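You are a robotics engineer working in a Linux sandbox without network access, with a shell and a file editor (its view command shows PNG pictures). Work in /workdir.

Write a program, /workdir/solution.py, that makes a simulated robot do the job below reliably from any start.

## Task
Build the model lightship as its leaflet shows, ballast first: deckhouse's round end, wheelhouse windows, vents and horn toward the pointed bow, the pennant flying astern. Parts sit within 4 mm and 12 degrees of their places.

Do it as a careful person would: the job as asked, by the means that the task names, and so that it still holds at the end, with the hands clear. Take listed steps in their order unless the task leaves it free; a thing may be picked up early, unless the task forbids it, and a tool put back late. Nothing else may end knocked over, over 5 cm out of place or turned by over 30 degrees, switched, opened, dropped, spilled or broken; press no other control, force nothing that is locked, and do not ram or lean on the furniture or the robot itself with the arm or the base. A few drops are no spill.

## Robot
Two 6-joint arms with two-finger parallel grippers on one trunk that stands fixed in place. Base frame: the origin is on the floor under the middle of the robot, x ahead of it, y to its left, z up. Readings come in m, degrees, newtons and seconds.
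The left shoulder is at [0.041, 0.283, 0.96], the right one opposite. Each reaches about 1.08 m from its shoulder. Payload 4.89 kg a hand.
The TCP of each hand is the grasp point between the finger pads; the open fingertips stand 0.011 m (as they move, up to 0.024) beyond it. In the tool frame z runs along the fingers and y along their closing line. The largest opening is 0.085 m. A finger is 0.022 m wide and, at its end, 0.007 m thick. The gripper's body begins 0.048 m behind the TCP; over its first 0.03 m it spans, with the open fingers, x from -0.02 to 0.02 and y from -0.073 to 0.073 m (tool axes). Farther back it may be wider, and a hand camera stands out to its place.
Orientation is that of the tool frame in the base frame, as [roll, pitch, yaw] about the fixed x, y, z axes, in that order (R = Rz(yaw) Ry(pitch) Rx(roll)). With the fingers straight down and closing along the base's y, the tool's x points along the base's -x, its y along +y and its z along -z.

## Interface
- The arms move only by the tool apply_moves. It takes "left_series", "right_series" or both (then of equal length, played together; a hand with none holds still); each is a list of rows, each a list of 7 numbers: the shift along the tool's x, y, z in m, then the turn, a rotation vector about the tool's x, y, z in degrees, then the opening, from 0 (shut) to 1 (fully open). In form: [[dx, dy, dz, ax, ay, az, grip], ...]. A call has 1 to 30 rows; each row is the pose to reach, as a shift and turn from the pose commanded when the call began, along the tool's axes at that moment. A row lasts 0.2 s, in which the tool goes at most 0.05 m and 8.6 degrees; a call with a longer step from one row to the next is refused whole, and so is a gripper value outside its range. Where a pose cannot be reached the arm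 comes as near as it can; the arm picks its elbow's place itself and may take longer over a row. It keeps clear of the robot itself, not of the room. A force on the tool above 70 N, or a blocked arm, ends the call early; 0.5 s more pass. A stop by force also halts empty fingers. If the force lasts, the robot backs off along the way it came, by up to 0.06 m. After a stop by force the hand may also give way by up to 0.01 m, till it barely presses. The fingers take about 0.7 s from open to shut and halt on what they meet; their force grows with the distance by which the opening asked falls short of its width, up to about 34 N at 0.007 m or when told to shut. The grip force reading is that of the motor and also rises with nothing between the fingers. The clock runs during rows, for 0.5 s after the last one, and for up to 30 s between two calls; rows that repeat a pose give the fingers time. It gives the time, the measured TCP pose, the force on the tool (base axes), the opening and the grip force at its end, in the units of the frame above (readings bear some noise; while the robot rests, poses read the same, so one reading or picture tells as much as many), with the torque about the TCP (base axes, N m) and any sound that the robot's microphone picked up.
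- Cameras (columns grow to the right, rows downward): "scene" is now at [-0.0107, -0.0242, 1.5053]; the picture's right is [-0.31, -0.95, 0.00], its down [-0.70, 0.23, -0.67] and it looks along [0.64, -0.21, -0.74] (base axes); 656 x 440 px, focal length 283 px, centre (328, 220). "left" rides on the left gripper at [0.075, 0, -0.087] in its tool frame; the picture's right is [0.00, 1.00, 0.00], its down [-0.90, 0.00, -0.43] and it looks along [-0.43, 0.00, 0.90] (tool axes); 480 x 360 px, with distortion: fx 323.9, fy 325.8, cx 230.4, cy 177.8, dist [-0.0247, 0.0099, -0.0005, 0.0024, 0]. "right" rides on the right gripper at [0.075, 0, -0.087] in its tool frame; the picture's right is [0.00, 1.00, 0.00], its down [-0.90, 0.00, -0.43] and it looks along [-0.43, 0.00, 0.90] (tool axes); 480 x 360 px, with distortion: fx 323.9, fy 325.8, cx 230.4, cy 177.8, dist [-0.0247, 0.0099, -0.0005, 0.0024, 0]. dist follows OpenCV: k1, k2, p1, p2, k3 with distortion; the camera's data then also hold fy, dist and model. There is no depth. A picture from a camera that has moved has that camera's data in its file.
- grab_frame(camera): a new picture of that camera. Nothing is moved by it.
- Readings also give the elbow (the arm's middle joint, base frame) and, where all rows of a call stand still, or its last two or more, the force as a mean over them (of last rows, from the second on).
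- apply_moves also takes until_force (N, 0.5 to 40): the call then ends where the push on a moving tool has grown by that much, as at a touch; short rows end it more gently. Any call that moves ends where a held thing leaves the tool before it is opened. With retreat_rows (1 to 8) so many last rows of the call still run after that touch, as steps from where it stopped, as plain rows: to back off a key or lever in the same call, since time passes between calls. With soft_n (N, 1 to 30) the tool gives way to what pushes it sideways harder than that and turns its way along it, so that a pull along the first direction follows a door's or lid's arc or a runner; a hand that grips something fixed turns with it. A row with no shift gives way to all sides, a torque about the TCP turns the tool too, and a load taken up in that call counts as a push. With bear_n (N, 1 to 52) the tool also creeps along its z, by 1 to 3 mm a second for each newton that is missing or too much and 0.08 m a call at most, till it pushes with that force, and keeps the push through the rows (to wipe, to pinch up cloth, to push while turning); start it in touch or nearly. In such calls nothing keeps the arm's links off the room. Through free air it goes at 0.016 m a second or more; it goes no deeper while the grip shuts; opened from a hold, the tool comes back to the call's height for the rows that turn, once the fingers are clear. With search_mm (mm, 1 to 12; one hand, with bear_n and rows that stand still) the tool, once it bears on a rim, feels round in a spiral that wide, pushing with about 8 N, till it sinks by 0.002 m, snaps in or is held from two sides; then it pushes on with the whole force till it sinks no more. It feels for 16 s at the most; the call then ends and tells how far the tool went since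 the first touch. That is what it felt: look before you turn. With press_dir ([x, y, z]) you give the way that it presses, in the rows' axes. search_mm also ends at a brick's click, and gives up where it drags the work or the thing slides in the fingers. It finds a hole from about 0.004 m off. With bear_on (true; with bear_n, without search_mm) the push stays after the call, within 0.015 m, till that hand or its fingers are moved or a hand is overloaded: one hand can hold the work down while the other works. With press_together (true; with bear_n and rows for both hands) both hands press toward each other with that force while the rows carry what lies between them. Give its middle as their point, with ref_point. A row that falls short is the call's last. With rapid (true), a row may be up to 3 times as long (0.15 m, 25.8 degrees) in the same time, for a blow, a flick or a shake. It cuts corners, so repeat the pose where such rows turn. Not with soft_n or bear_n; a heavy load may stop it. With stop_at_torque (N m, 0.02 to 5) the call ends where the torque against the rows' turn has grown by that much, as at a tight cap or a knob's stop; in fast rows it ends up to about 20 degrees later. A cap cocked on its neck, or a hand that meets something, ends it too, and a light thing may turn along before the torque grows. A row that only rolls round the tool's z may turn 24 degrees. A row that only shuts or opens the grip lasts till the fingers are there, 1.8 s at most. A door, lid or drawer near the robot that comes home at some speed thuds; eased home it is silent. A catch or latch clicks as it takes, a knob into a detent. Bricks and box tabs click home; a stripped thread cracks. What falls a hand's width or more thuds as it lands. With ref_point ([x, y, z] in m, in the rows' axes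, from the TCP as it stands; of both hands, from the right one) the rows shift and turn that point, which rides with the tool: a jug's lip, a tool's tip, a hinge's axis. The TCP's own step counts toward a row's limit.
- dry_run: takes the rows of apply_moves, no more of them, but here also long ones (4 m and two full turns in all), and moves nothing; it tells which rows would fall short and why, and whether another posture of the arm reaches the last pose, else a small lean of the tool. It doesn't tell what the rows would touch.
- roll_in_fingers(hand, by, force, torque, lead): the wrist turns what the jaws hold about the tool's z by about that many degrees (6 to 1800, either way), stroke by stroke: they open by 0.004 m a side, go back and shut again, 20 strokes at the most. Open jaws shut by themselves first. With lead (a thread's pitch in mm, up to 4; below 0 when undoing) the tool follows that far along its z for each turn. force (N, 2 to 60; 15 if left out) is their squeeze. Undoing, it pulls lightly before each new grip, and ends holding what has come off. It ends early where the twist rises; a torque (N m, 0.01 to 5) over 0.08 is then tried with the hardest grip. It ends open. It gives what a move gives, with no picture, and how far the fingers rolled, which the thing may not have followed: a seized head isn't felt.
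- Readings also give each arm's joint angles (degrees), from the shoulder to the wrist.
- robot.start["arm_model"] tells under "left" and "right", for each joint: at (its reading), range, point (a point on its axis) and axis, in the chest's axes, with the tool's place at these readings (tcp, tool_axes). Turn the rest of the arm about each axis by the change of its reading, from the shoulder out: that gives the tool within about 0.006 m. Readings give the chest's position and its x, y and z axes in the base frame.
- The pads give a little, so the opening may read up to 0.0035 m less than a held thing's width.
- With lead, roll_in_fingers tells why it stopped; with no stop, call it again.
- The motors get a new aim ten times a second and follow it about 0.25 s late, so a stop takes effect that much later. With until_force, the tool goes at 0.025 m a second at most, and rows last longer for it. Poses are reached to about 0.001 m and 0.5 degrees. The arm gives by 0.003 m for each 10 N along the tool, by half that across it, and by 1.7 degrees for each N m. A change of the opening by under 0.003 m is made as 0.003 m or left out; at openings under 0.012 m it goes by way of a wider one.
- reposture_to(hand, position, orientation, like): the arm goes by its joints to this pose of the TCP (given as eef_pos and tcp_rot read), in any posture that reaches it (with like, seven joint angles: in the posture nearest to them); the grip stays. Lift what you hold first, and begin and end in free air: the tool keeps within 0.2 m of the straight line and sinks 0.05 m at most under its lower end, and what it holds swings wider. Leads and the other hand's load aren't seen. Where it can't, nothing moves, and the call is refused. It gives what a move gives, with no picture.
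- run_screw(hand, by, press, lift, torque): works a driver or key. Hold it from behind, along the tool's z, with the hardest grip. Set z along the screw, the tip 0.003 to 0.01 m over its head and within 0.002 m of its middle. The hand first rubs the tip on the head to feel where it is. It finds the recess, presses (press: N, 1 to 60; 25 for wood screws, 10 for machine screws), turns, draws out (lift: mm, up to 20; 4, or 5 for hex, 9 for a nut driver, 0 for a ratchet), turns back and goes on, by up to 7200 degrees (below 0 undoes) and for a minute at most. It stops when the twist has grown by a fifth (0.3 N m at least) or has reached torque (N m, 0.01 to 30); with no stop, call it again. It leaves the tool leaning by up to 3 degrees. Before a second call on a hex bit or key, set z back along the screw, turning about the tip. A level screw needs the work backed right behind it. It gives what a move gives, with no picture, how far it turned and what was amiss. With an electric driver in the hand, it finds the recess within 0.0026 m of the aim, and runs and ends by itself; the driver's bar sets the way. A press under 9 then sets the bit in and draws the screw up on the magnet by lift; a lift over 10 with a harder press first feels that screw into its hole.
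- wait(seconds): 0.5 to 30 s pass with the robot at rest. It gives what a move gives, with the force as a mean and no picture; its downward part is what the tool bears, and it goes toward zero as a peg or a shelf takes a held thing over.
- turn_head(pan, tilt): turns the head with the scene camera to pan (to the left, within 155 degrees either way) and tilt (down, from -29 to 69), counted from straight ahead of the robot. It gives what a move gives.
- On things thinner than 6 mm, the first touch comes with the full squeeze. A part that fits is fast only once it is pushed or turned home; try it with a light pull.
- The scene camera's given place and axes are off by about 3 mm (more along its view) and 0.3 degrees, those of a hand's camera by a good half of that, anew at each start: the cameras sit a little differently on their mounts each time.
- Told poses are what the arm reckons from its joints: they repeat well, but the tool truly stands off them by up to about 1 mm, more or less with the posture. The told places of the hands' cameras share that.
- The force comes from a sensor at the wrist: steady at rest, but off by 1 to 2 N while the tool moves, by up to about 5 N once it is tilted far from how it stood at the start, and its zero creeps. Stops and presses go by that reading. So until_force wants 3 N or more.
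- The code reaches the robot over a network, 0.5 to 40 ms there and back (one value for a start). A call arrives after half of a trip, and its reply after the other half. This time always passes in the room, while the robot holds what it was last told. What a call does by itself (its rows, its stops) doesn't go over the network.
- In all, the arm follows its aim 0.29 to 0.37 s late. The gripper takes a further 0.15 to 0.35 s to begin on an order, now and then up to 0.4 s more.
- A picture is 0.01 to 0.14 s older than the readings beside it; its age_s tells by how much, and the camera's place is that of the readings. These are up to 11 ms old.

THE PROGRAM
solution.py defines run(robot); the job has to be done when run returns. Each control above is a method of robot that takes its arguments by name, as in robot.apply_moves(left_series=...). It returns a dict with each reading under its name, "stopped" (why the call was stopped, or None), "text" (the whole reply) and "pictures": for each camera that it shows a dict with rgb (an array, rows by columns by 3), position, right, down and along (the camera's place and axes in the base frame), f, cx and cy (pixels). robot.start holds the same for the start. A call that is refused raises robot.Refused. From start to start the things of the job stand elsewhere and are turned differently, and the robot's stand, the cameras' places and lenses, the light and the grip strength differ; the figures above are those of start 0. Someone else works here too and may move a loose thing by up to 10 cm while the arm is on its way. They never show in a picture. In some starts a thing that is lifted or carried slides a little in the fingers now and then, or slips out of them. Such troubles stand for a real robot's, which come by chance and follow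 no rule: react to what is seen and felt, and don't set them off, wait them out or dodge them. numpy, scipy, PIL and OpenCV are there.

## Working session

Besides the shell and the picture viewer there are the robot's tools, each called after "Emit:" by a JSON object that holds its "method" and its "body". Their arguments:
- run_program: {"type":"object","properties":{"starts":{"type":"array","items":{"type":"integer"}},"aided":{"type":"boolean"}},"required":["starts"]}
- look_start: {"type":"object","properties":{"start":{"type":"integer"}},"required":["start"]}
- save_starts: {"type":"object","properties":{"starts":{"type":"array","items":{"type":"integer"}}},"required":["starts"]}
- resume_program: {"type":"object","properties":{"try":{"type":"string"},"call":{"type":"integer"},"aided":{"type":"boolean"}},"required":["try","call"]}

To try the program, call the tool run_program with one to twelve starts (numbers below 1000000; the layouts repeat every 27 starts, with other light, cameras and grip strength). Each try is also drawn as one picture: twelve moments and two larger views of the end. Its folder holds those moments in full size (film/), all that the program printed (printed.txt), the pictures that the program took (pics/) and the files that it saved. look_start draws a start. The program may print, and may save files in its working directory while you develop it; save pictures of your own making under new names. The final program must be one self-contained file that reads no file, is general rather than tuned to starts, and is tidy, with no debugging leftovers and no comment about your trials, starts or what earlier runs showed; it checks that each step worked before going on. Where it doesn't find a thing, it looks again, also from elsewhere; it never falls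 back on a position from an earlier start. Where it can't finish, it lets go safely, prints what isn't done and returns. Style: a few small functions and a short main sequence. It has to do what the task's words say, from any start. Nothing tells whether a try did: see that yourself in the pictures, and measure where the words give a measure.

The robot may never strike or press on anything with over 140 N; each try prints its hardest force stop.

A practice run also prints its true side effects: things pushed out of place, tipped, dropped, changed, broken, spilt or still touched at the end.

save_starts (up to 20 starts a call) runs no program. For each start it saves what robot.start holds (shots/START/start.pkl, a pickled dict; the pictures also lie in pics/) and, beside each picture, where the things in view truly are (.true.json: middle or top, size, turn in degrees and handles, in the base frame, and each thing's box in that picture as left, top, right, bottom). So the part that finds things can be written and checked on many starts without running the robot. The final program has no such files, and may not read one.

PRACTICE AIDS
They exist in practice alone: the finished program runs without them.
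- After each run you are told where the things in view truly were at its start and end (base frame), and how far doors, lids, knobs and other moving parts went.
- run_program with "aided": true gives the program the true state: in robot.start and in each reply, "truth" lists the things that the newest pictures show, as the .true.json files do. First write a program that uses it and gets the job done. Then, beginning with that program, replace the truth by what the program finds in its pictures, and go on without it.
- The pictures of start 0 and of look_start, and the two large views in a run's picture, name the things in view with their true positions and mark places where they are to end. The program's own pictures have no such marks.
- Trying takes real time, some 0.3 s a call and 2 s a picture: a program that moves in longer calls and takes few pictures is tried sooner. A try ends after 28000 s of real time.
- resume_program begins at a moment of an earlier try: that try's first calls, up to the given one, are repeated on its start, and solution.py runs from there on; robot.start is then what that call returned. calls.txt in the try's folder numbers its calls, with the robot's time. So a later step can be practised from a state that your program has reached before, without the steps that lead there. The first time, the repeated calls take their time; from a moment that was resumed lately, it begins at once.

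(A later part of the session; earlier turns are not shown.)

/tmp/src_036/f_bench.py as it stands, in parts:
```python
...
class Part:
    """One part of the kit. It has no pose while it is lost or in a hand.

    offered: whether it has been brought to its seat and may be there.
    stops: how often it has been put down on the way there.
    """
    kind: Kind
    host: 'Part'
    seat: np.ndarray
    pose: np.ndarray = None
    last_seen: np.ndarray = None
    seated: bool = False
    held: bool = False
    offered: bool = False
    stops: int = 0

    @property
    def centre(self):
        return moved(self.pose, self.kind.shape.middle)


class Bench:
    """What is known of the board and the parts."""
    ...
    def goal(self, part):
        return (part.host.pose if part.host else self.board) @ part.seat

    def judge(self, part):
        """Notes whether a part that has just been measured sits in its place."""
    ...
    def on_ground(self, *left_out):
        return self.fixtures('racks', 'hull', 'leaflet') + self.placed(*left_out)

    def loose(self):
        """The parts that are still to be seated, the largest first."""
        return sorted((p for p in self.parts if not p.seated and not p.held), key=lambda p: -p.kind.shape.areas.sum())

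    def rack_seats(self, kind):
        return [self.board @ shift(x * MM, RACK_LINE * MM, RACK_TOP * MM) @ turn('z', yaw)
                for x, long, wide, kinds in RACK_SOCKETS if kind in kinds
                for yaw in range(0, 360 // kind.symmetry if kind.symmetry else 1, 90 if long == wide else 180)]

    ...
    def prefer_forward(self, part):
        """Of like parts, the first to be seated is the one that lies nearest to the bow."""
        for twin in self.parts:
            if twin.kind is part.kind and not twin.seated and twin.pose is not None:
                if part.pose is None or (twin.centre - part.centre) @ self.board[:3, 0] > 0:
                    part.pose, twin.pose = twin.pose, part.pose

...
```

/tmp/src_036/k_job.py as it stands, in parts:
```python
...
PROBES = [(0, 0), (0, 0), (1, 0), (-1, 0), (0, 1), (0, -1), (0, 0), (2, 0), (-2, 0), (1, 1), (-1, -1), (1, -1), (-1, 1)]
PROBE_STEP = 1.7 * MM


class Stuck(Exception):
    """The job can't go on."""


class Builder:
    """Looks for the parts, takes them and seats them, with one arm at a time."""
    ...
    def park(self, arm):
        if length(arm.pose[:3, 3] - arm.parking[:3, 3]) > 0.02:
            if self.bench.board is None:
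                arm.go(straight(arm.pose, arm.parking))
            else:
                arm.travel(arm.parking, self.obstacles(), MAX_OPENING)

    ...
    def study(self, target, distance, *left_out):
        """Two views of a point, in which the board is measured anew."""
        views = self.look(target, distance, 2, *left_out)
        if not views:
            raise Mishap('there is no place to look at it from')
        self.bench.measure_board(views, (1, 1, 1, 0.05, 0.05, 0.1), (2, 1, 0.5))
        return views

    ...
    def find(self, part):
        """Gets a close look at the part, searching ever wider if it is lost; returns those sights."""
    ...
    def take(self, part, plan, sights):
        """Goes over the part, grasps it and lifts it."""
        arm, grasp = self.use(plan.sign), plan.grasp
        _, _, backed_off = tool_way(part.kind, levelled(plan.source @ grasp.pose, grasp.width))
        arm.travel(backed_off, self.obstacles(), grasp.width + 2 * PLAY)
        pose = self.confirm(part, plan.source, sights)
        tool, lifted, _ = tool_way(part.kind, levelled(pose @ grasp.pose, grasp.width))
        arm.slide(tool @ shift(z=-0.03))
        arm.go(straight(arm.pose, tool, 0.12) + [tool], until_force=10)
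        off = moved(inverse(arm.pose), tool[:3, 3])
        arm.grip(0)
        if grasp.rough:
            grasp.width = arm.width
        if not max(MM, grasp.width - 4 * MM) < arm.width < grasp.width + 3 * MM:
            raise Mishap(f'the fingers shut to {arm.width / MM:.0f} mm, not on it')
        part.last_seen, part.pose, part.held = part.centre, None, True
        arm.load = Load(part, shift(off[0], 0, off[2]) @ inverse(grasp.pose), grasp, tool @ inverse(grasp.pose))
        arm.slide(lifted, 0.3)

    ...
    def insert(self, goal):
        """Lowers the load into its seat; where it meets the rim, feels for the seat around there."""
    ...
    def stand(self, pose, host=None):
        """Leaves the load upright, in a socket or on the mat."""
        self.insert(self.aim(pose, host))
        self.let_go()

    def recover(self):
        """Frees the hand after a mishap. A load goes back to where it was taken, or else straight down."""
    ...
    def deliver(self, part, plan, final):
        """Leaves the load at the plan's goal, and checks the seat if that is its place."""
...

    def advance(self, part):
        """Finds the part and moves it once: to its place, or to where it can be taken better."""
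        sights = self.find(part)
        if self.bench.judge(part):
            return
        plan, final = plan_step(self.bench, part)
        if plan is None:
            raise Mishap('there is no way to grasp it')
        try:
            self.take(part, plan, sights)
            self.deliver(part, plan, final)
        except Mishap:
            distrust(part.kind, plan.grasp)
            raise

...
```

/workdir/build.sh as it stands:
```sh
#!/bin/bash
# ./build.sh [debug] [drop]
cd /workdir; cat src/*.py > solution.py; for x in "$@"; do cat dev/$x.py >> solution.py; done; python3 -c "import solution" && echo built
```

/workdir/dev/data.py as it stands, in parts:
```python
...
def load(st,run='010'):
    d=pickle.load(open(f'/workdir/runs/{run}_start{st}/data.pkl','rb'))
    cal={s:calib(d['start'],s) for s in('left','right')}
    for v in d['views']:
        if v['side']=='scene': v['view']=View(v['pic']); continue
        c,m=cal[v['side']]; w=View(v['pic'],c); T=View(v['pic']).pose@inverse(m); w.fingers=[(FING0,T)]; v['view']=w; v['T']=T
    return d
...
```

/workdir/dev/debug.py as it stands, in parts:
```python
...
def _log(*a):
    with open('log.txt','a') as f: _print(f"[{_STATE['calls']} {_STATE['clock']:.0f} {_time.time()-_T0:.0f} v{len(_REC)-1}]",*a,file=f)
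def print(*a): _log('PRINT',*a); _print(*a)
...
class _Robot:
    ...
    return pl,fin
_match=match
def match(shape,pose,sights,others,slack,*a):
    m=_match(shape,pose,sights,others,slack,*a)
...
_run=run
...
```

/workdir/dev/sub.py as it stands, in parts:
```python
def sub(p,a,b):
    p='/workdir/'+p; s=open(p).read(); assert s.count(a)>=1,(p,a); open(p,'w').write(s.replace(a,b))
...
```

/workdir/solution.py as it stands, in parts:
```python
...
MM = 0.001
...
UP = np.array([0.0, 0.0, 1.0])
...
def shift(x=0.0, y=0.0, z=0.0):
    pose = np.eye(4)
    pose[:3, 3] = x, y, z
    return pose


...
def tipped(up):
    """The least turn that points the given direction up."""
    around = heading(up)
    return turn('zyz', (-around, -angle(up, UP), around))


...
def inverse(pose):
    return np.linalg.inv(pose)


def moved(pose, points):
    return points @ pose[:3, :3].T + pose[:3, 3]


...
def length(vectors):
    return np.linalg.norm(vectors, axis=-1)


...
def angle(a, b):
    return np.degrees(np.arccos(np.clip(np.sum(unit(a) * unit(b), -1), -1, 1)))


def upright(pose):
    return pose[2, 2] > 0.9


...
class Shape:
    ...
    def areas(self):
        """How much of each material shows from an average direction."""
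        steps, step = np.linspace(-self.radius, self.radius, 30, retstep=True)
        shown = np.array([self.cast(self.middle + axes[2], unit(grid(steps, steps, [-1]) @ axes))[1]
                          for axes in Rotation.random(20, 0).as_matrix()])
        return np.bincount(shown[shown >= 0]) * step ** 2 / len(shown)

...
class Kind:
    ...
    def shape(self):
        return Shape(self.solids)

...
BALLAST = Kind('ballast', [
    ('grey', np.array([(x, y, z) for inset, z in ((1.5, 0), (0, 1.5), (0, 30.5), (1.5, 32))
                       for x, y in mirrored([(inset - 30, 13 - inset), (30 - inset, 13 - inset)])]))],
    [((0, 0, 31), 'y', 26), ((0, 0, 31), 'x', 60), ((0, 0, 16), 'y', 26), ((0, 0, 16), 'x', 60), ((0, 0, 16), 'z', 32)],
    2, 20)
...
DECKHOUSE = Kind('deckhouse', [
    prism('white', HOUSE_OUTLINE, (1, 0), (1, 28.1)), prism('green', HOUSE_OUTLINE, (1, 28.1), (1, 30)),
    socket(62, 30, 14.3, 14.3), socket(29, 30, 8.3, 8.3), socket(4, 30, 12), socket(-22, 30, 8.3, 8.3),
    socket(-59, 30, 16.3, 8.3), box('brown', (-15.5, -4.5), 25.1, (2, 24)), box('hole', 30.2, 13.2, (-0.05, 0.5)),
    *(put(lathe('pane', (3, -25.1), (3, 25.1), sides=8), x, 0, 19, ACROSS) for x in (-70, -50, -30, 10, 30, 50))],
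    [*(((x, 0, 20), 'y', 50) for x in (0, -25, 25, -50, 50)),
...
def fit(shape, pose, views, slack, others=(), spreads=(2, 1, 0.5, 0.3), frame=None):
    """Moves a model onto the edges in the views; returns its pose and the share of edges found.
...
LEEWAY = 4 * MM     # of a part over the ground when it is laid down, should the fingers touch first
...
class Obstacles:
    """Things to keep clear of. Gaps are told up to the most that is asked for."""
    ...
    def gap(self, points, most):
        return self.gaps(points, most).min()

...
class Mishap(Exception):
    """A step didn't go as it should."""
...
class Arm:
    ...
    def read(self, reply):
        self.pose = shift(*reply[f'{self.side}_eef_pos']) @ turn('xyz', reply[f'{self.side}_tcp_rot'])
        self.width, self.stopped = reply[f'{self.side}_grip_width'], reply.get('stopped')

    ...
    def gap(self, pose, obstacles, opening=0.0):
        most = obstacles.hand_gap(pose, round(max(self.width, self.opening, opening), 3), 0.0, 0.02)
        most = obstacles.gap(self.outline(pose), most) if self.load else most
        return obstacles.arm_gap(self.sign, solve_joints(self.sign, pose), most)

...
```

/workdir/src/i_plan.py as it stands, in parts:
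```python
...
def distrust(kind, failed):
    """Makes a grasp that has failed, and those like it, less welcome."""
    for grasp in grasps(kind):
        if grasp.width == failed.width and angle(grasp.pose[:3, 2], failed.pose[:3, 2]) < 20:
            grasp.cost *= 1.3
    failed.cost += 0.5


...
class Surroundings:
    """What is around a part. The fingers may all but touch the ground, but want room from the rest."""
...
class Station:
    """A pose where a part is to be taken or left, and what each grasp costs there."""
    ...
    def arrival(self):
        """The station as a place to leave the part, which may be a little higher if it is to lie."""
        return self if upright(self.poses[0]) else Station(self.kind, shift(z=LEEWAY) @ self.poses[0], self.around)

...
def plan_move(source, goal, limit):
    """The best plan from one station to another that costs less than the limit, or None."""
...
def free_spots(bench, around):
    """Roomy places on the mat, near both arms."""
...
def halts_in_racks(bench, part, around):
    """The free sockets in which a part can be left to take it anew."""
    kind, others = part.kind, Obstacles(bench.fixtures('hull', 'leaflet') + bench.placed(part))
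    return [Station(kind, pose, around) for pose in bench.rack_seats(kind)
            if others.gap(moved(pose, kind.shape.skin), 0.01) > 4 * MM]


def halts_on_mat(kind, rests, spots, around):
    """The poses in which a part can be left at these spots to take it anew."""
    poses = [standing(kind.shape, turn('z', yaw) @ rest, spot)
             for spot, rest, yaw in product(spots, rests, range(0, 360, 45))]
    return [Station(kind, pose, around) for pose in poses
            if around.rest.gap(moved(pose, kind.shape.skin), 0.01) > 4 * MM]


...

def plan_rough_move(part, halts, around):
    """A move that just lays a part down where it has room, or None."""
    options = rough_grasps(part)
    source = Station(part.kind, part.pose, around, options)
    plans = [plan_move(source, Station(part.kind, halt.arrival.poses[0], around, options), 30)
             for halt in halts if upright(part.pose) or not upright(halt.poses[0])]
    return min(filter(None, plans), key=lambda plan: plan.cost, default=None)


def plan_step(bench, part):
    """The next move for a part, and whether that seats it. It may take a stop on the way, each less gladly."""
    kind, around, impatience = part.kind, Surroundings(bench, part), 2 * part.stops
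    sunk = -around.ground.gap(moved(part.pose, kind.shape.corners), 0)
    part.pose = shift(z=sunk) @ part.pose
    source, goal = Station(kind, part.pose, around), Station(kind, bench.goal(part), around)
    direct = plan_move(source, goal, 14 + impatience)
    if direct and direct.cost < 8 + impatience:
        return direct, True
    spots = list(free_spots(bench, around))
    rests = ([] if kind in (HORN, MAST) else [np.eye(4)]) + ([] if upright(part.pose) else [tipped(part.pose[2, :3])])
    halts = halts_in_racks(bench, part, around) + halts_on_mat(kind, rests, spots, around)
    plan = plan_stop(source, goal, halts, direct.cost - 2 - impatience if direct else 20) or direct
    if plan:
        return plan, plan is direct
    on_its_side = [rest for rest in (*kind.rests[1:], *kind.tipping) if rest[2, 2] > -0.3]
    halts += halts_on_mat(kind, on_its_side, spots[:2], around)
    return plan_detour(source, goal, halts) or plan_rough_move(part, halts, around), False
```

```bash
cd /workdir && export OMP_NUM_THREADS=1; python - <<'E'
exec(open('/workdir/dev/sub.py').read())
sub('src/f_bench.py','''    def rack_seats(self, kind):
''','''    def in_the_way(self, part):
        """The small part that stands closest beside this one, or first what sits on that; None if there is none."""
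        skin = moved(part.pose, part.kind.shape.skin)
        gaps = {other: Obstacles([(other.kind.shape, other.pose)]).gap(skin, 0.06) for other in self.parts
                if other is not part and other.pose is not None and other.kind not in (BALLAST, DECKHOUSE)}
        closest = min((other for other in gaps if gaps[other] < 0.06), key=gaps.get, default=None)
        return closest and next((other for other in gaps if other.seated and other.host is closest), closest)

    def rack_seats(self, kind):
''')
sub('src/i_plan.py','''def plan_step(bench, part):
''','''def plan_clearing(bench, part):
    """A move that takes a part out of another's way, or None."""
    kind, around = part.kind, Surroundings(bench, part)
    source = Station(kind, part.pose, around)
    halts = halts_in_racks(bench, part, around) if upright(part.pose) else []
    halts = halts or halts_on_mat(kind, [tipped(part.pose[2, :3])], free_spots(bench, around), around)
    return cheapest(plan_move(source, halt.arrival, 20) for halt in halts)


def plan_step(bench, part):
''')
sub('src/i_plan.py','''    plans = [plan_move(source, Station(part.kind, halt.arrival.poses[0], around, options), 30)
             for halt in halts if upright(part.pose) or not upright(halt.poses[0])]
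    return min(filter(None, plans), key=lambda plan: plan.cost, default=None)
''','''    return cheapest(plan_move(source, Station(part.kind, halt.arrival.poses[0], around, options), 30)
                    for halt in halts if upright(part.pose) or not upright(halt.poses[0]))
''')
sub('src/i_plan.py','''def plan_rough_move(''','''def cheapest(plans):
    return min(filter(None, plans), key=lambda plan: plan.cost, default=None)


def plan_rough_move(''')
s=open('src/k_job.py').read()
i=s.index('    def advance(self, part):')
s=s[:i]+'''    def carry(self, part, plan, sights, final):
        try:
            self.take(part, plan, sights)
            self.deliver(part, plan, final)
        except Mishap:
            distrust(part.kind, plan.grasp)
            raise

    def make_room(self, part):
        """Takes away a neighbour of a part that can't be grasped."""
        other = self.bench.in_the_way(part)
        sights = other and self.find(other)
        plan = other and plan_clearing(self.bench, other)
        if plan is None:
            raise Mishap('there is no way to grasp it')
        self.carry(other, plan, sights, final=False)

    def advance(self, part):
        """Finds the part and moves it once: to its place, or to where it can be taken better."""
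        sights = self.find(part)
        if not self.bench.judge(part):
            plan, final = plan_step(self.bench, part)
            if plan:
                self.carry(part, plan, sights, final)
            else:
                self.make_room(part)

    def seat(self, part):
        for _ in range(5):
            self.advance(part)
            if part.seated:
                return
        raise Mishap('it is still not in its place')

    def review(self):
        """Looks over the model, and notes any part that is no longer where it was seated."""
        bench = self.bench
        for x in (-0.15, 0, 0.15):
            views = self.study(moved(bench.board, np.array([x, 0, 0.13])), 0.26, *bench.parts)
            for part in [part for part in bench.parts if part.seated and part.kind is not BALLAST]:
                if abs(moved(inverse(bench.board), part.centre)[0] - x) < 0.075:
                    pose, edges = fit(part.kind.shape, part.pose, views, (1, 1, 1, 2, 2, 2), bench.on_ground(part))
                    part.seated = edges > 0.5 and length((pose - part.pose)[:3, 3]) < 4 * MM

    def stand_clear(self):
        for arm in self.arms.values():
            self.park(arm)

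    def attempt(self, name, step, *arguments):
        """Does a step, freeing the hand and beginning it anew after each mishap."""
        for _ in range(4):
            try:
                return step(*arguments)
            except (Mishap, self.robot.Refused) as mishap:
                print(f'{name}: {mishap}')
                with suppress(Mishap, self.robot.Refused):
                    self.recover()
        raise Stuck(f'too many mishaps with the {name}')

    def build(self):
        """Seats the missing parts in the leaflet's order, as far as that goes, and reviews the model."""
        try:
            for part in self.bench.missing():
                self.bench.prefer_forward(part)
                self.attempt(part.kind.name, self.seat, part)
        except Stuck as reason:
            print(f'Held up: {reason}.')
        self.attempt('review', self.review)


def run(robot):
    builder = Builder(robot)
    try:
        builder.attempt('board', builder.locate_board)
        builder.attempt('survey', builder.survey)
        for _ in range(6):
            if builder.bench.missing():
                builder.build()
    except Stuck as reason:
        print(f'Giving up: {reason}.')
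    with suppress(Stuck):
        builder.attempt('parking', builder.stand_clear)
    left = [part.kind.name for part in builder.bench.missing()]
    print(f'Not in place: {", ".join(left)}.' if left else 'The lightship is built.')
'''
open('src/k_job.py','w').write(s)
sub('src/k_job.py','''        part.last_seen, part.pose, part.held = part.centre, None, True
''','''        part.last_seen, part.pose = part.centre, None
        part.held, part.seated, part.offered = True, False, False
''')
sub('src/k_job.py','''    """The job can't go on."""''','''    """A step can't be done as things stand."""''')
sub('src/f_bench.py','''    def loose(self):
        """The parts that are still to be seated, the largest first."""
        return sorted((p for p in self.parts if not p.seated and not p.held), key=lambda p: -p.kind.shape.areas.sum())
''','''    def missing(self):
        return [part for part in self.parts if not part.seated]

    def loose(self):
        """The parts that lie about, the largest first."""
        return sorted((p for p in self.missing() if not p.held), key=lambda p: -p.kind.shape.areas.sum())
''')
E
./build.sh; grep -n "def tipped" -A6 src/*.py; grep -n "def upright" -A3 src/*.py; cat > dev/clear.py <<'E'
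import sys,pickle,time; sys.path.insert(0,'/workdir')
from solution import *
def chain(B,p):
    for hop in range(9):
        t=time.time(); q=p; pl,fin=plan_step(B,p)
        if not pl:
            q=B.in_the_way(p); pl=q and plan_clearing(B,q)
            if not pl: print('  NONE',q and q.kind.name); return
            q.seated=False
        print(f"  {q.kind.name} {'LR'[pl.sign<0]}{pl.cost:.1f} w{pl.grasp.width*1000:.0f}{'r'*pl.grasp.rough}/{angle((pl.source@pl.grasp.pose)[:3,2],-UP):.0f},{angle((pl.goal@pl.grasp.pose)[:3,2],-UP):.0f}",(moved(inverse(B.board),pl.goal[:3,3])*1000).round(),f'{time.time()-t:.0f}s',flush=True)
        if fin: return
        q.pose=shift(z=0 if upright(pl.goal) else -LEEWAY)@pl.goal; q.stops+=1
if __name__=='__main__':
    board,parts,i=pickle.load(open(sys.argv[1],'rb')); B=Bench(); B.board=board
    for p,(pose,s) in zip(B.parts,parts): p.pose,p.seated=pose,s
    chain(B,B.parts[i])
E
timeout 560 python dev/clear.py runs/037_start340/noplan550.pkl
```

```text
built
src/a_geometry.py:38:def tipped(up):
src/a_geometry.py-39-    """The least turn that points the given direction up."""
src/a_geometry.py-40-    around = heading(up)
src/a_geometry.py-41-    return turn('zyz', (-around, -angle(up, UP), around))
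src/a_geometry.py-42-
src/a_geometry.py-43-
src/a_geometry.py-44-def nudged(pose, step, pivot):
src/a_geometry.py:81:def upright(pose):
src/a_geometry.py-82-    return pose[2, 2] > 0.9
src/a_geometry.py-83-
src/a_geometry.py-84-
  lantern R0.3 w24/0,0 [  90. -175.    0.] 158s
  mast R0.2 w16/0,0 [ 380. -120.   20.] 158s
  fog horn R9.5 w30/12,12 [  -1. -180.   13.] 9s
  fog horn R14.4 w28/57,45 [ 61.   1. 147.] 5s
```

```bash
cd /workdir && export OMP_NUM_THREADS=1; python - <<'E'
exec(open('/workdir/dev/sub.py').read())
s=open('src/i_plan.py').read()
i,j=s.index('def plan_clearing'),s.index('def plan_step')
s=s[:i]+'''def plan_clearing(bench, part, crowd):
    """A move that takes a part away from a crowded point, to a socket if it can, or None."""
    kind, around = part.kind, Surroundings(bench, part)
    source = Station(kind, part.pose, around)
    racks = halts_in_racks(bench, part, around) if upright(part.pose) else []
    mat = halts_on_mat(kind, [tipped(part.pose[2, :3])], free_spots(bench, around), around)
    racks, mat = ([halt for halt in halts if length(halt.poses[0, :3, 3] - crowd) > 0.12] for halts in (racks, mat))
    for halts in (racks, mat):
        if plan := cheapest(plan_move(source, halt.arrival, 20) for halt in halts):
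            return plan
    return plan_rough_move(part, mat, around)


'''+s[j:]
open('src/i_plan.py','w').write(s)
s=open('src/k_job.py').read()
i,j=s.index('    def make_room'),s.index('    def review')
s=s[:i]+'''    def set_aside(self, part, crowd):
        """Takes a part away from a crowded point; returns whether there was a way to."""
        sights = self.find(part)
        plan = plan_clearing(self.bench, part, crowd)
        if plan:
            self.carry(part, plan, sights, final=False)
        return plan is not None

    def dig_out(self, part):
        """Sets aside the neighbours of a part that can't be grasped, until it can be set aside itself."""
        crowd, part.digs = part.centre, part.digs + 1
        if part.digs > 3:
            raise Stuck(f'there is no way to grasp the {part.kind.name}')
        for _ in range(4):
            other = self.bench.in_the_way(part)
            if other is None or not self.set_aside(other, crowd) or self.set_aside(part, crowd):
                return

    def advance(self, part):
        """Finds the part and moves it once: to its place, or to where it can be taken better."""
        sights = self.find(part)
        if not self.bench.judge(part):
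            plan, final = plan_step(self.bench, part)
            if plan:
                self.carry(part, plan, sights, final)
            else:
                self.dig_out(part)

'''+s[j:]
i=s.index('    def attempt')
s=s[:i]+'''    def attempt(self, name, step, *arguments):
        """Does a step and returns whether it went well. After a mishap it frees the hand."""
        try:
            step(*arguments)
            return True
        except (Mishap, self.robot.Refused) as mishap:
            print(f'{name}: {mishap}')
            with suppress(Mishap, self.robot.Refused):
                self.recover()
            return False

    def insist(self, name, step):
        if not any(self.attempt(name, step) for _ in range(8)):
            raise Stuck(f'too many mishaps with the {name}')

    def build(self):
        """Works on the first missing part until there is none. A review follows that, and any long struggle."""
        while missing := self.bench.missing():
            part = missing[0]
            if part.tries == 0:
                self.bench.prefer_forward(part)
            part.tries += 1
            if part.tries > MOST_TRIES:
                raise Stuck(f'too many mishaps with the {part.kind.name}')
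            self.attempt(part.kind.name, self.advance, part)
            if not self.bench.missing() or part.tries % 4 == 0:
                self.insist('review', self.review)


def run(robot):
    builder = Builder(robot)
    try:
        builder.insist('board', builder.locate_board)
        builder.insist('survey', builder.survey)
        builder.build()
    except Stuck as reason:
        print(f'Giving up: {reason}.')
    with suppress(Stuck):
        builder.insist('parking', builder.stand_clear)
    left = [part.kind.name for part in builder.bench.missing()]
    print(f'Not in place: {", ".join(left)}.' if left else 'The lightship is built.')
'''
open('src/k_job.py','w').write(s)
sub('src/k_job.py','''PROBE_STEP = 1.7 * MM
''','''PROBE_STEP = 1.7 * MM
MOST_TRIES = 22     # moves of one part, failed ones included
''')
sub('src/k_job.py','''    """A step can't be done as things stand."""''','''    """The job can't go on."""''')
sub('src/f_bench.py','''    stops: how often it has been put down on the way there.
''','''    tries, stops, digs: how often it has been gone for, put down on the way, and found boxed in.
''')
sub('src/f_bench.py','''    stops: int = 0
''','''    tries: int = 0
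    stops: int = 0
    digs: int = 0
''')
s=open('dev/debug.py').read()
s=s.replace('''_match=match
''','''_plan_clearing=plan_clearing
def plan_clearing(bench,part,crowd):
    t=_time.time(); pl=_plan_clearing(bench,part,crowd)
    _log(f"PLAN CLEAR {part.kind.name}",pl and f"{'LR'[pl.sign<0]} cost {pl.cost:.1f} (w{pl.grasp.width*1000:.0f}{' ROUGH'*pl.grasp.rough}) lean {angle((pl.source@pl.grasp.pose)[:3,2],-UP):.0f} to {moved(inverse(bench.board),pl.goal[:3,3])*1000}",f'{_time.time()-t:.0f}s')
    return pl
_match=match
''')
open('dev/debug.py','w').write(s)
E
cat > dev/resume.py <<'E'


# ======== practice: go on from a recorded state (the last view up to the resumed call)
def _resume(s):
    run_name,call=open('/workdir/dev/resume.txt').read().split() if False else _RESUME
    s.bench.board=np.array(_BOARD)
    for p,(pose,seated) in zip(s.bench.parts,_PARTS):
        p.pose=None if pose is None else np.array(pose); p.seated=p.offered=seated; p.tries=int(seated)
    s.stand_clear()
    if not s.bench.missing(): s.review()
Builder.locate_board=_resume; _survey=Builder.survey; _first=[1]
Builder.survey=lambda s,**k:_first.pop() if _first else _survey(s,**k)
_run2=run
def run(robot):
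    st=robot.wait(seconds=.5)
    for side in ('left','right'): st=robot.apply_moves(**{side+'_series':[[0,0,0,0,0,0,1]]})
    st=dict(st); st['pictures']={c:robot.grab_frame(camera=c)['pictures'][c] for c in ('left','right')}
    r=_Robot(robot); r.start=st
    try: _run(r)
    except SystemError as e: print(e)
E
sed -i '/run_name,call=/d' dev/resume.py
cat > dev/mkstate.py <<'E'
import sys,pickle
R=[r for r in pickle.load(open(f'/workdir/runs/{sys.argv[1]}/rec.pkl','rb')) if r['call']<=int(sys.argv[2])][-1]
open('/workdir/dev/state.py','w').write(f"\n_BOARD={R['board'].tolist()}\n_PARTS={[(None if p is None else p.tolist(),bool(s)) for p,s,h in R['parts']]}\n"); print(R['call'],R['tag'])
E
python dev/mkstate.py 037_start340 516; ./build.sh debug state resume
```

```text
514 ['look', 'study', 'review']
built
```

Emit:
{"method": "resume_program", "body": {"try": "037_start340", "call": 514, "aided": false}}

```text
start 340: the program ran to its end; ended at 1686 s after 380 calls; force stops 0; side effects: none; picture: runs/044_start340/film.png
truly, at the start (base frame, m): ballast block middle [0.589, 0.445, 0.761], turned 142.0 degrees; deckhouse middle [0.93, -0.309, 0.761], turned 2.0 degrees; blue pennant middle [0.596, 0.294, 0.777], turned -132.0 degrees; skylight middle [0.905, 0.299, 0.762], turned -53.0 degrees; mast middle [0.665, 0.399, 0.814], turned -85.0 degrees; lifeboat middle [0.665, 0.028, 0.762], turned 36.0 degrees; cowl vent middle [0.651, 0.167, 0.77], turned 19.0 degrees; ship funnel middle [0.642, -0.351, 0.776], turned -117.0 degrees; cowl vent middle [0.791, -0.292, 0.771], turned -17.0 degrees; wheelhouse middle [0.658, -0.296, 0.77], turned -171.0 degrees; mast middle [0.73, -0.348, 0.815], turned -85.0 degrees; fog horn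 middle [0.954, -0.242, 0.756], turned -54.0 degrees; windlass middle [0.605, 0.05, 0.758], turned -28.0 degrees; masthead lantern middle [0.913, 0.383, 0.764], turned -118.0 degrees; masthead lantern middle [0.704, 0.367, 0.764], turned 167.0 degrees; blue child t-shirt middle [0.751, 0.587, 0.762], its own corners (two of the hem, then the upper outer ends) [[0.703, 0.559, 0.743], [0.755, 0.593, 0.742], [0.789, 0.528, 0.741], [0.698, 0.697, 0.741]], the middle of its top edge [0.794, 0.626, 0.742], 22% lying open
truly, at the end (base frame, m): deckhouse middle [0.817, 0.041, 0.841], turned -86.0 degrees; blue pennant middle [0.8, 0.24, 0.851], turned -86.0 degrees; skylight middle [0.804, 0.188, 0.83], turned -85.0 degrees; mast middle [0.807, 0.148, 0.874], turned -104.0 degrees; lifeboat middle [0.813, 0.1, 0.86], turned 94.0 degrees; cowl vent middle [0.816, 0.063, 0.868], turned -85.0 degrees; ship funnel middle [0.817, 0.036, 0.88], turned -178.0 degrees; cowl vent middle [0.819, 0.012, 0.868], turned -86.0 degrees; wheelhouse middle [0.821, -0.021, 0.868], turned -86.0 degrees; mast middle [0.826, -0.067, 0.874], turned -53.0 degrees; fog horn middle [0.821, -0.026, 0.9], turned -86.0 degrees; windlass middle [0.829, -0.114, 0.833], turned -85.0 degrees; masthead lantern middle [0.826, -0.067, 0.947], turned -159.0 degrees; masthead lantern middle [0.807, 0.148, 0.947], turned 158.0 degrees
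truly, parts that move: gift box right back ear turns from 90 (shut) to 0 (open) degrees: 0 at the start, 0 to 0 on the way, 0 at the end
fog horn: the fingers shut to 12 mm, not on it
fog horn: the left arm stopped short: stopped in row 4 (left hand): the held thing left the tool; the commanded pose is now the measured one
The lightship is built.
```

```bash
cd /workdir; grep -v -E "board e|pregrasp|host e" runs/044_start340/log.txt | cut -c1-175 | head -90
```

```text
[21 943 496 v5]    REVIEW ['fog horn'] [0.78, 0.83, 0.77, 0.82, 0.82, 0.88, 0.83, 0.82, 0.82, 0.17, 0.77, 0.76, 0.78, 0.79]
[28 953 510 v7]    CHECK FAILED 2 e0.30
[34 961 533 v9]    search fog horn q0.87 c2.2 e0.65 at [111.3  27.1  87.1] tilt 83
[41 988 570 v11]    search fog horn q0.93 c2.5 e0.68 at [111.1  27.5  89. ] tilt 101
[47 1026 765 v13] PLAN CLEAR lantern R cost 0.3 (w24) lean 1 to [  90.1 -175.2    0.2] 4s
[54 1040 797 v14]    taken w23.8
[60 1047 817 v16]    load mid [-0.2  0.1 -0. ] rot [-0.1  0.   0. ] e0.75/0.77
[62 1052 831 v16]    lower [ 0.1  0.2 -0.1]mm [ 0.2  0.2 -0.4]d
[72 1070 862 v18]    search fog horn q0.93 c2.5 e0.68 at [111.1  27.5  88.7] tilt 100
[72 1070 865 v18] PLAN CLEAR fog horn None 4s
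[78 1083 884 v20] PLAN CLEAR mast R cost 0.2 (w16) lean 0 to [ 380. -120.   20.] 2s
[86 1101 914 v21]    taken w15.5
[92 1108 928 v23]    load mid [ 0.6 -0.   0.1] rot [0.2 0.1 0. ] e0.75/0.75
[94 1114 949 v23]    lower [-0.3  0.1  0.4]mm [-0.   0.1  0.2]d
[102 1126 978 v25]    search fog horn q0.94 c2.5 e0.69 at [110.8  27.6  88.5] tilt 93
[102 1126 980 v25] PLAN CLEAR fog horn R cost 8.3 (w30) lean 12 to [ 158.6 -180.2   12.7] 2s
[108 1141 1004 v26] PRINT fog horn: the fingers shut to 12 mm, not on it
[108 1141 1004 v26] MISHAP
[118 1154 1052 v28]    search fog horn q0.89 c2.1 e0.68 at [98.3 10.1 83.5] tilt 81
[124 1192 1214 v30] PLAN CLEAR wheelhouse R cost 0.4 (w40) lean 0 to [ 268. -120.   20.] 1s
[131 1204 1239 v31]    taken w39.9
[138 1214 1256 v33]    load mid [ 0.2 -0.2  6. ] rot [0.6 0.3 0.1] e0.82/0.82
[140 1220 1273 v33]    lower [-0.5 -0.3  0.3]mm [0.1 0.  0. ]d
[148 1231 1290 v35]    search fog horn q0.89 c2.1 e0.68 at [101.3   9.4  88.8] tilt 94
[148 1231 1292 v35] PLAN CLEAR fog horn R cost 6.9 (w30) lean 7 to [ 159.  -170.6   11.7] 1s
[156 1251 1321 v36]    taken w30.0
[160 1262 1348 v36]    press ran out 7 [0.1 0.2 1. ]
[160 1262 1348 v36]    MISS [-0.6 -5.   0.2]mm [ 0.2 -0.4 -0.1]d
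[169 1276 1374 v38]    search wheelhouse q1.18 c2.3 e0.80 at [ 267.9 -120.3   32.3] tilt 1
[169 1276 1374 v38] PLAN wheelhouse R cost 0.4 (grasp 0.0 w40) lean 1,1 tilt 1 from [ 267.9 -120.3   32.3]  0s
[176 1292 1402 v39]    taken w39.6
[183 1302 1421 v41]    load mid [-0.7  0.1  0.1] rot [ 0.4 -0.1 -0.2] e0.79/0.79
[185 1308 1435 v41]    lower [ 0.1 -0.2  1. ]mm [ 0.3 -0.1 -0. ]d
[189 1313 1449 v42]    seated wheelhouse [ 0.2 -0.1  1.3]mm [-0.   0.1 -0.2]d e0.81/0.81
[195 1321 1461 v44]    search fog horn q0.96 c2.5 e0.71 at [ 149.1 -174.5    6.7] tilt 87
[195 1321 1463 v44] PLAN fog horn L cost 9.0 (grasp 3.6 w28) lean 27,60 tilt 87 from [ 149.1 -174.5    7.8] STOP at [-300. -120.   20.] tilt 0 2s
[204 1344 1500 v45]    taken w28.4
[211 1356 1526 v47]    load mid [-0.6 -0.7 -0.1] rot [ 6.4 -1.  -0. ] e0.74/0.75
[213 1361 1544 v47]    lower [ 0.4 -0.1  0.8]mm [ 0.  -0.3 -0.1]d
[236 1400 1599 v53]    REVIEW ['fog horn', 'mast', 'lantern'] [0.7, 0.8, 0.71, 0.79, 0.81, 0.78, 0.83, 0.82, 0.87, 0.83, 0.82, 0.82, 0.77, 0.75]
[243 1414 1632 v55]    search fog horn q0.86 c1.9 e0.67 at [-300.6 -114.2   28.8] tilt 0
[243 1414 1632 v55] PLAN fog horn L cost 2.5 (grasp 1.4 w28) lean 15,15 tilt 0 from [-300.6 -114.2   28.8]  0s
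[250 1440 1675 v56]    stop: stopped in row 4 (left hand): the held thing left the tool; the commanded pose is now the measured one [0.7, 0.6, 0.2] | 
[250 1440 1675 v56] PRINT fog horn: the left arm stopped short: stopped in row 4 (left hand): the held thing left the tool; the commanded pose is now the measured one
[250 1440 1675 v56] MISHAP
[259 1452 1707 v58]    search fog horn q0.85 c1.8 e0.67 at [-298.8 -111.1   31.3] tilt 14
[259 1452 1721 v58]    search fog horn q0.85 c1.8 e0.67 at [-298.8 -111.1   31.3] tilt 14
[265 1489 1781 v60]    search fog horn q0.88 c2.0 e0.68 at [-298.8 -111.    31.7] tilt 13
[265 1489 1782 v60] PLAN fog horn L cost 3.6 (grasp 1.8 w28) lean 22,15 tilt 13 from [-298.8 -111.    31.7]  0s
[273 1518 1828 v61]    taken w29.0
[279 1526 1847 v63]    load mid [ 0.4 -0.9  0. ] rot [ 1.1 -0.2 -1.1] e0.60/0.63
[281 1530 1862 v63]    MISS [0.1 0.  8.8]mm [ 0.1  0.2 -0.1]d
[284 1533 1871 v64]    load mid [-0.2 -0.3  1. ] rot [ 1.6  0.8 -0.2] e0.60/0.61
[286 1537 1886 v64]    MISS [0.2 0.2 8.1]mm [-0.1 -0.  -0.1]d
[289 1540 1894 v65]    load mid [-0.8 -0.7 -0. ] rot [9.  2.4 3. ] e0.73/0.73
[291 1545 1909 v65]    MISS [-0.2  0.1  9. ]mm [0.4 0.  0.1]d
[294 1547 1916 v66]    load mid [ 0.4 -0.3  0.1] rot [-0.2  0.5 -0.2] e0.73/0.74
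[296 1552 1937 v66]    lower [0.1 0.3 0.1]mm [-0.2 -0.2 -0.1]d
[300 1556 1950 v67]    seated fog horn [-0.1 -0.8  2.5]mm [ 0.8 -0.8  0.9]d e0.76/0.76
[308 1573 1976 v69]    search mast q0.98 c2.1 e0.77 at [ 380.3 -120.7   68.6] tilt 0
[308 1573 1976 v69] PLAN mast R cost 0.2 (grasp 0.0 w16) lean 0,0 tilt 0 from [ 380.3 -120.6   68.5]  0s
[315 1585 2004 v70]    taken w15.5
[321 1592 2019 v72]    load mid [0.2 0.3 0. ] rot [-0.2  0.2  0. ] e0.77/0.77
[323 1598 2042 v72]    lower [ 0.7  0.5 -0.5]mm [ 0.1 -0.2  0.1]d
[327 1602 2058 v73]    seated mast [ 0.1 -0.4 -1.3]mm [-0.4 -0.1 -0.1]d e0.78/0.56
[333 1610 2070 v75]    search lantern q1.05 c2.6 e0.79 at [  90.  -174.9   18. ] tilt 0
[333 1610 2071 v75] PLAN lantern R cost 0.3 (grasp 0.0 w24) lean 0,0 tilt 0 from [  90.  -174.9   18.6]  1s
[340 1623 2100 v76]    taken w23.8
[346 1630 2117 v78]    load mid [ 0.2  0.1 -0. ] rot [-0.1 -0.1  0. ] e0.75/0.76
[348 1635 2140 v78]    lower [-0.1 -0.  -0.2]mm [0.3 0.1 0.2]d
[352 1639 2161 v79]    seated lantern [-0.2 -0.1  0. ]mm [-0.3  0.  -0.2]d e0.81/0.81
[374 1681 2217 v85]    REVIEW [] [0.8, 0.84, 0.76, 0.82, 0.82, 0.88, 0.83, 0.82, 0.81, 0.76, 0.77, 0.73, 0.74, 0.8]
[375 1686 2224 v85] PRINT The lightship is built.
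```

```bash
cd /workdir && n=$(ls runs/036_start340/pics/*.png | grep -v '/000_' | grep -n 203_right | cut -d: -f1); grep grab_frame runs/036_start340/calls.txt | sed -n "${n}p"; python dev/mkstate.py 037_start340 203; ./build.sh debug state resume
```

```text
173 322.3 s grab_frame
201 ['look', 'study', 'inspect', 'find']
built
```

Emit:
{"method": "resume_program", "body": {"try": "036_start340", "call": 173, "aided": false}}

```text
start 340: the program ran to its end; ended at 989 s after 362 calls; force stops 0; side effects: ship windlass on the floor; picture: runs/045_start340/film.png
truly, at the start (base frame, m): ballast block middle [0.589, 0.445, 0.761], turned 142.0 degrees; deckhouse middle [0.93, -0.309, 0.761], turned 2.0 degrees; blue pennant middle [0.596, 0.294, 0.777], turned -132.0 degrees; skylight middle [0.905, 0.299, 0.762], turned -53.0 degrees; mast middle [0.665, 0.399, 0.814], turned -85.0 degrees; lifeboat middle [0.665, 0.028, 0.762], turned 36.0 degrees; cowl vent middle [0.651, 0.167, 0.77], turned 19.0 degrees; ship funnel middle [0.642, -0.351, 0.776], turned -117.0 degrees; cowl vent middle [0.791, -0.292, 0.771], turned -17.0 degrees; wheelhouse middle [0.658, -0.296, 0.77], turned -171.0 degrees; mast middle [0.73, -0.348, 0.815], turned -85.0 degrees; fog horn middle [0.954, -0.242, 0.756], turned -54.0 degrees; windlass middle [0.605, 0.05, 0.758], turned -28.0 degrees; masthead lantern middle [0.913, 0.383, 0.764], turned -118.0 degrees; masthead lantern middle [0.704, 0.367, 0.764], turned 167.0 degrees; blue child t-shirt middle [0.751, 0.587, 0.762], its own corners (two of the hem, then the upper outer ends) [[0.703, 0.559, 0.743], [0.755, 0.593, 0.742], [0.789, 0.528, 0.741], [0.698, 0.697, 0.741]], the middle of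 its top edge [0.794, 0.626, 0.742], 22% lying open
truly, at the end (base frame, m): deckhouse middle [0.817, 0.04, 0.841], turned -85.0 degrees; blue pennant middle [0.8, 0.24, 0.851], turned -85.0 degrees; skylight middle [0.905, 0.299, 0.762], turned -53.0 degrees; mast middle [0.666, 0.399, 0.814], turned -85.0 degrees; lifeboat middle [0.813, 0.099, 0.86], turned 95.0 degrees; cowl vent middle [0.816, 0.062, 0.868], turned -85.0 degrees; ship funnel middle [0.817, 0.036, 0.88], turned -166.0 degrees; cowl vent middle [0.82, 0.011, 0.868], turned -85.0 degrees; wheelhouse middle [0.822, -0.021, 0.868], turned -86.0 degrees; mast middle [0.73, -0.348, 0.815], turned -85.0 degrees; fog horn middle [0.822, -0.027, 0.9], turned -86.0 degrees; masthead lantern middle [0.913, 0.383, 0.764], turned -118.0 degrees; masthead lantern middle [0.704, 0.367, 0.764], turned 167.0 degrees
windlass: the right arm stopped short: stopped in row 5 (right hand): the held thing left the tool; the commanded pose is now the measured one
Giving up: the windlass is not to be found.
Not in place: windlass, skylight, mast, mast, lantern, lantern.
```

```bash
cd /workdir; awk '{print} /seated lifeboat/{exit}' runs/045_start340/log.txt | grep -v -E "board e|pregrasp|host e" | cut -c1-175 | head -50
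```

```text
[8 342 464 v1]    search lifeboat q1.09 c2.6 e0.83 at [ 13.7 -88.4  15.3] tilt 161
[14 352 476 v3]    search lifeboat q1.13 c2.8 e0.85 at [ 14.3 -88.4  15.8] tilt 162
[14 352 530 v3] PLAN lifeboat L cost 12.5 (grasp 7.2 w16) lean 48,52 tilt 162 from [ 14.3 -88.4  15.8] STOP at [ -13.7 -134.7   16.4] tilt 98 54s
[21 394 582 v4]    taken w15.8
[25 408 606 v4]    MISS [ 0.3 -4.8 -0.1]mm [0.1 0.  0.4]d
[34 421 627 v6]    search lifeboat q1.09 c2.8 e0.81 at [  -8.5 -135.     8.5] tilt 76
[34 421 632 v6] PLAN lifeboat L cost 6.6 (grasp 3.4 w49) lean 46,30 tilt 76 from [  -8.5 -135.     8.5] STOP at [ -10. -135.   12.] tilt 0 5s
[41 440 665 v7]    taken w47.5
[47 448 680 v9]    load mid [ 0.4 -0.1  0. ] rot [ 0.2  0.6 -0.1] e0.79/0.79
[49 453 694 v9]    lower [0.3 0.2 0.6]mm [-0.  -0.2  0.1]d
[58 466 720 v11]    search lifeboat q1.07 c2.7 e0.80 at [  -9.5 -134.8   16.2] tilt 3
[58 466 721 v11] PLAN lifeboat L cost 4.2 (grasp 1.2 w21) lean 30,30 tilt 2 from [  -9.6 -134.8   16.2]  1s
[65 480 744 v12]    taken w19.5
[71 488 763 v14]    load mid [ 0.4 -0.2  0. ] rot [ 1.   0.6 -1.1] e0.80/0.81
[75 496 804 v14]    press ran out 14 [ 0.3 -0.2  6.4]
[75 496 804 v14]    lower [-0.6  0.9  0.5]mm [ 0.2 -0.3 -0.2]d
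[79 500 816 v15]    seated lifeboat [-0.   0.5  0.5]mm [-0.5 -0.3 -0.5]d e0.82/0.82
```

```bash
cd /workdir && awk '/PLAN windlass/{f=1} f{print}' runs/045_start340/log.txt | cut -c1-200 | head -12; python - <<'E'
import pickle,glob
from solution import *
R=pickle.load(open('runs/045_start340/rec.pkl','rb'))
fs=sorted(glob.glob('runs/045_start340/pics/*.png'))
import builtins
builtins.print(len(R),len(fs))
off=len(fs)-len(R)
for i,r in enumerate(R):
    if i>len(R)-46 and i<len(R)-34: builtins.print(i,r['call'],r['tag'][:3],fs[i+off][-14:],(inverse(r['board'])@r['tool'])[:3,3]*1000)
E
rm -f log.txt; cat dev/slips.py | head -20; cat dev/fling.py
```

```text
[216 748 1469 v46] PLAN windlass R cost 1.4 (grasp 0.8 w17) lean 0,0 tilt 0 from [ -27.8 -210.4   13.6]  1s
[221 763 1491 v47]    pregrasp q1.02 e0.79 [ 0.6  0.4 -0.4]mm [-0.5 -0.2 -0.1]d
[225 770 1505 v47]    taken w15.8
[226 772 1515 v47]    stop: stopped in row 5 (right hand): the held thing left the tool; the commanded pose is now the measured one [-1.2, -0.8, 0.4] | 
[226 772 1515 v47] PRINT windlass: the right arm stopped short: stopped in row 5 (right hand): the held thing left the tool; the commanded pose is now the measured one
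[226 772 1515 v47] MISHAP
[235 784 1537 v49]    board e0.77 [-0.6 -0.8 -0.9]mm [0. 0. 0.]d
[235 784 1537 v49]    board e0.77 [-0.1 -0.1 -0. ]mm [-0.  0.  0.]d
[235 784 1537 v49]    CHECK FAILED 2 e0.24
[241 793 1554 v51]    board e0.77 [0.  0.  0.3]mm [ 0.  0. -0.]d
[241 793 1563 v51]    search windlass None
[241 793 1571 v51]    search windlass None
88 91
43 204 ['view_load', 'aim', 'stand'] s/427_left.png [-182.7   -0.2  140.3]
44 210 ['deliver', 'carry', 'advance'] s/433_left.png [-181.8    0.1  169.8]
45 213 ['look', 'study', 'inspect'] s/437_left.png [ -17.3 -214.5  152.9]
46 216 ['look', 'study', 'inspect'] s/440_left.png [ -48.9 -243.1  107.6]
47 221 ['confirm', 'take', 'carry'] /445_right.png [ -27.3 -210.4   96.5]
48 232 ['look', 'study', 'find'] /456_right.png [169.7 -10.  176.5]
49 235 ['look', 'study', 'find'] /460_right.png [165.4  14.9 176.7]
50 238 ['look', 'study', 'inspect'] /463_right.png [ 61.3 -86.9 204. ]
51 241 ['look', 'study', 'inspect'] /466_right.png [  82.3 -202.3  204. ]
52 245 ['look', 'survey', '<lambda>'] s/470_left.png [-458.8 -184.1  218.9]
53 248 ['look', 'survey', '<lambda>'] s/473_left.png [-432.4    6.2  218.9]
import glob,re,numpy as np
V=lambda s:np.array(s.split(),float)
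for f in sorted(glob.glob('/workdir/runs/0*/log.txt')):
    key=None; pend=None
    for l in open(f):
        m=re.search(r'PLAN (.*) [LR] cost \S+ \(grasp (\S+) w(\d+).*?lean (\S+) tilt (\S+) from \[(.*?)\]',l)
        if m:
            if pend: print(pend,'moved',(V(m[6])-V(plan[6])).round(),'tilt',m[5]); pend=None
            key=(m[1],m[3]); plan=m
        if key and 'PRINT' in l and ('left the tool' in l or 'slipped out' in l):
            pend=f"{f.split('/')[3]} {key} g{plan[2]} lean {plan[4]} tilt {plan[5]} {re.findall(r'row .[0-9]*',l)} at {V(plan[6]).round()}"
    if pend: print(pend,'LOST')


def run(robot):
    arm=Arm.__new__(Arm); arm.robot,arm.side,arm.sign,arm.load=robot,SIDE,1 if SIDE=='left' else -1,None
    arm.read(robot.wait(seconds=0.5)); arm.opening=W+2*PLAY
    tool=arm.pose@shift(z=BACK_OFF+DEEPER)
    arm.slide(tool@shift(z=-0.03)); arm.follow(straight(arm.pose,tool,0.12)+[tool],until_force=10); print(arm.stopped,tool[:3,2])
    arm.grip(max(0,W-SQUEEZE)); r=robot.wait(seconds=0.5); print('width',arm.width,r[SIDE+'_grasp_force'])
    arm.follow(straight(arm.pose,shift(z=0.029)@arm.pose,0.3)); print(arm.stopped)
    r=robot.wait(seconds=3); print(r[SIDE+'_grip_width'],r[SIDE+'_grasp_force'])
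    robot.grab_frame(camera=SIDE); arm.follow(straight(arm.pose,shift(INWARD,0,0.12)@arm.pose)); print(arm.stopped,arm.pose[2,3]-tool[2,3]); robot.grab_frame(camera=SIDE); robot.wait(seconds=3); robot.grab_frame(camera=SIDE)
```

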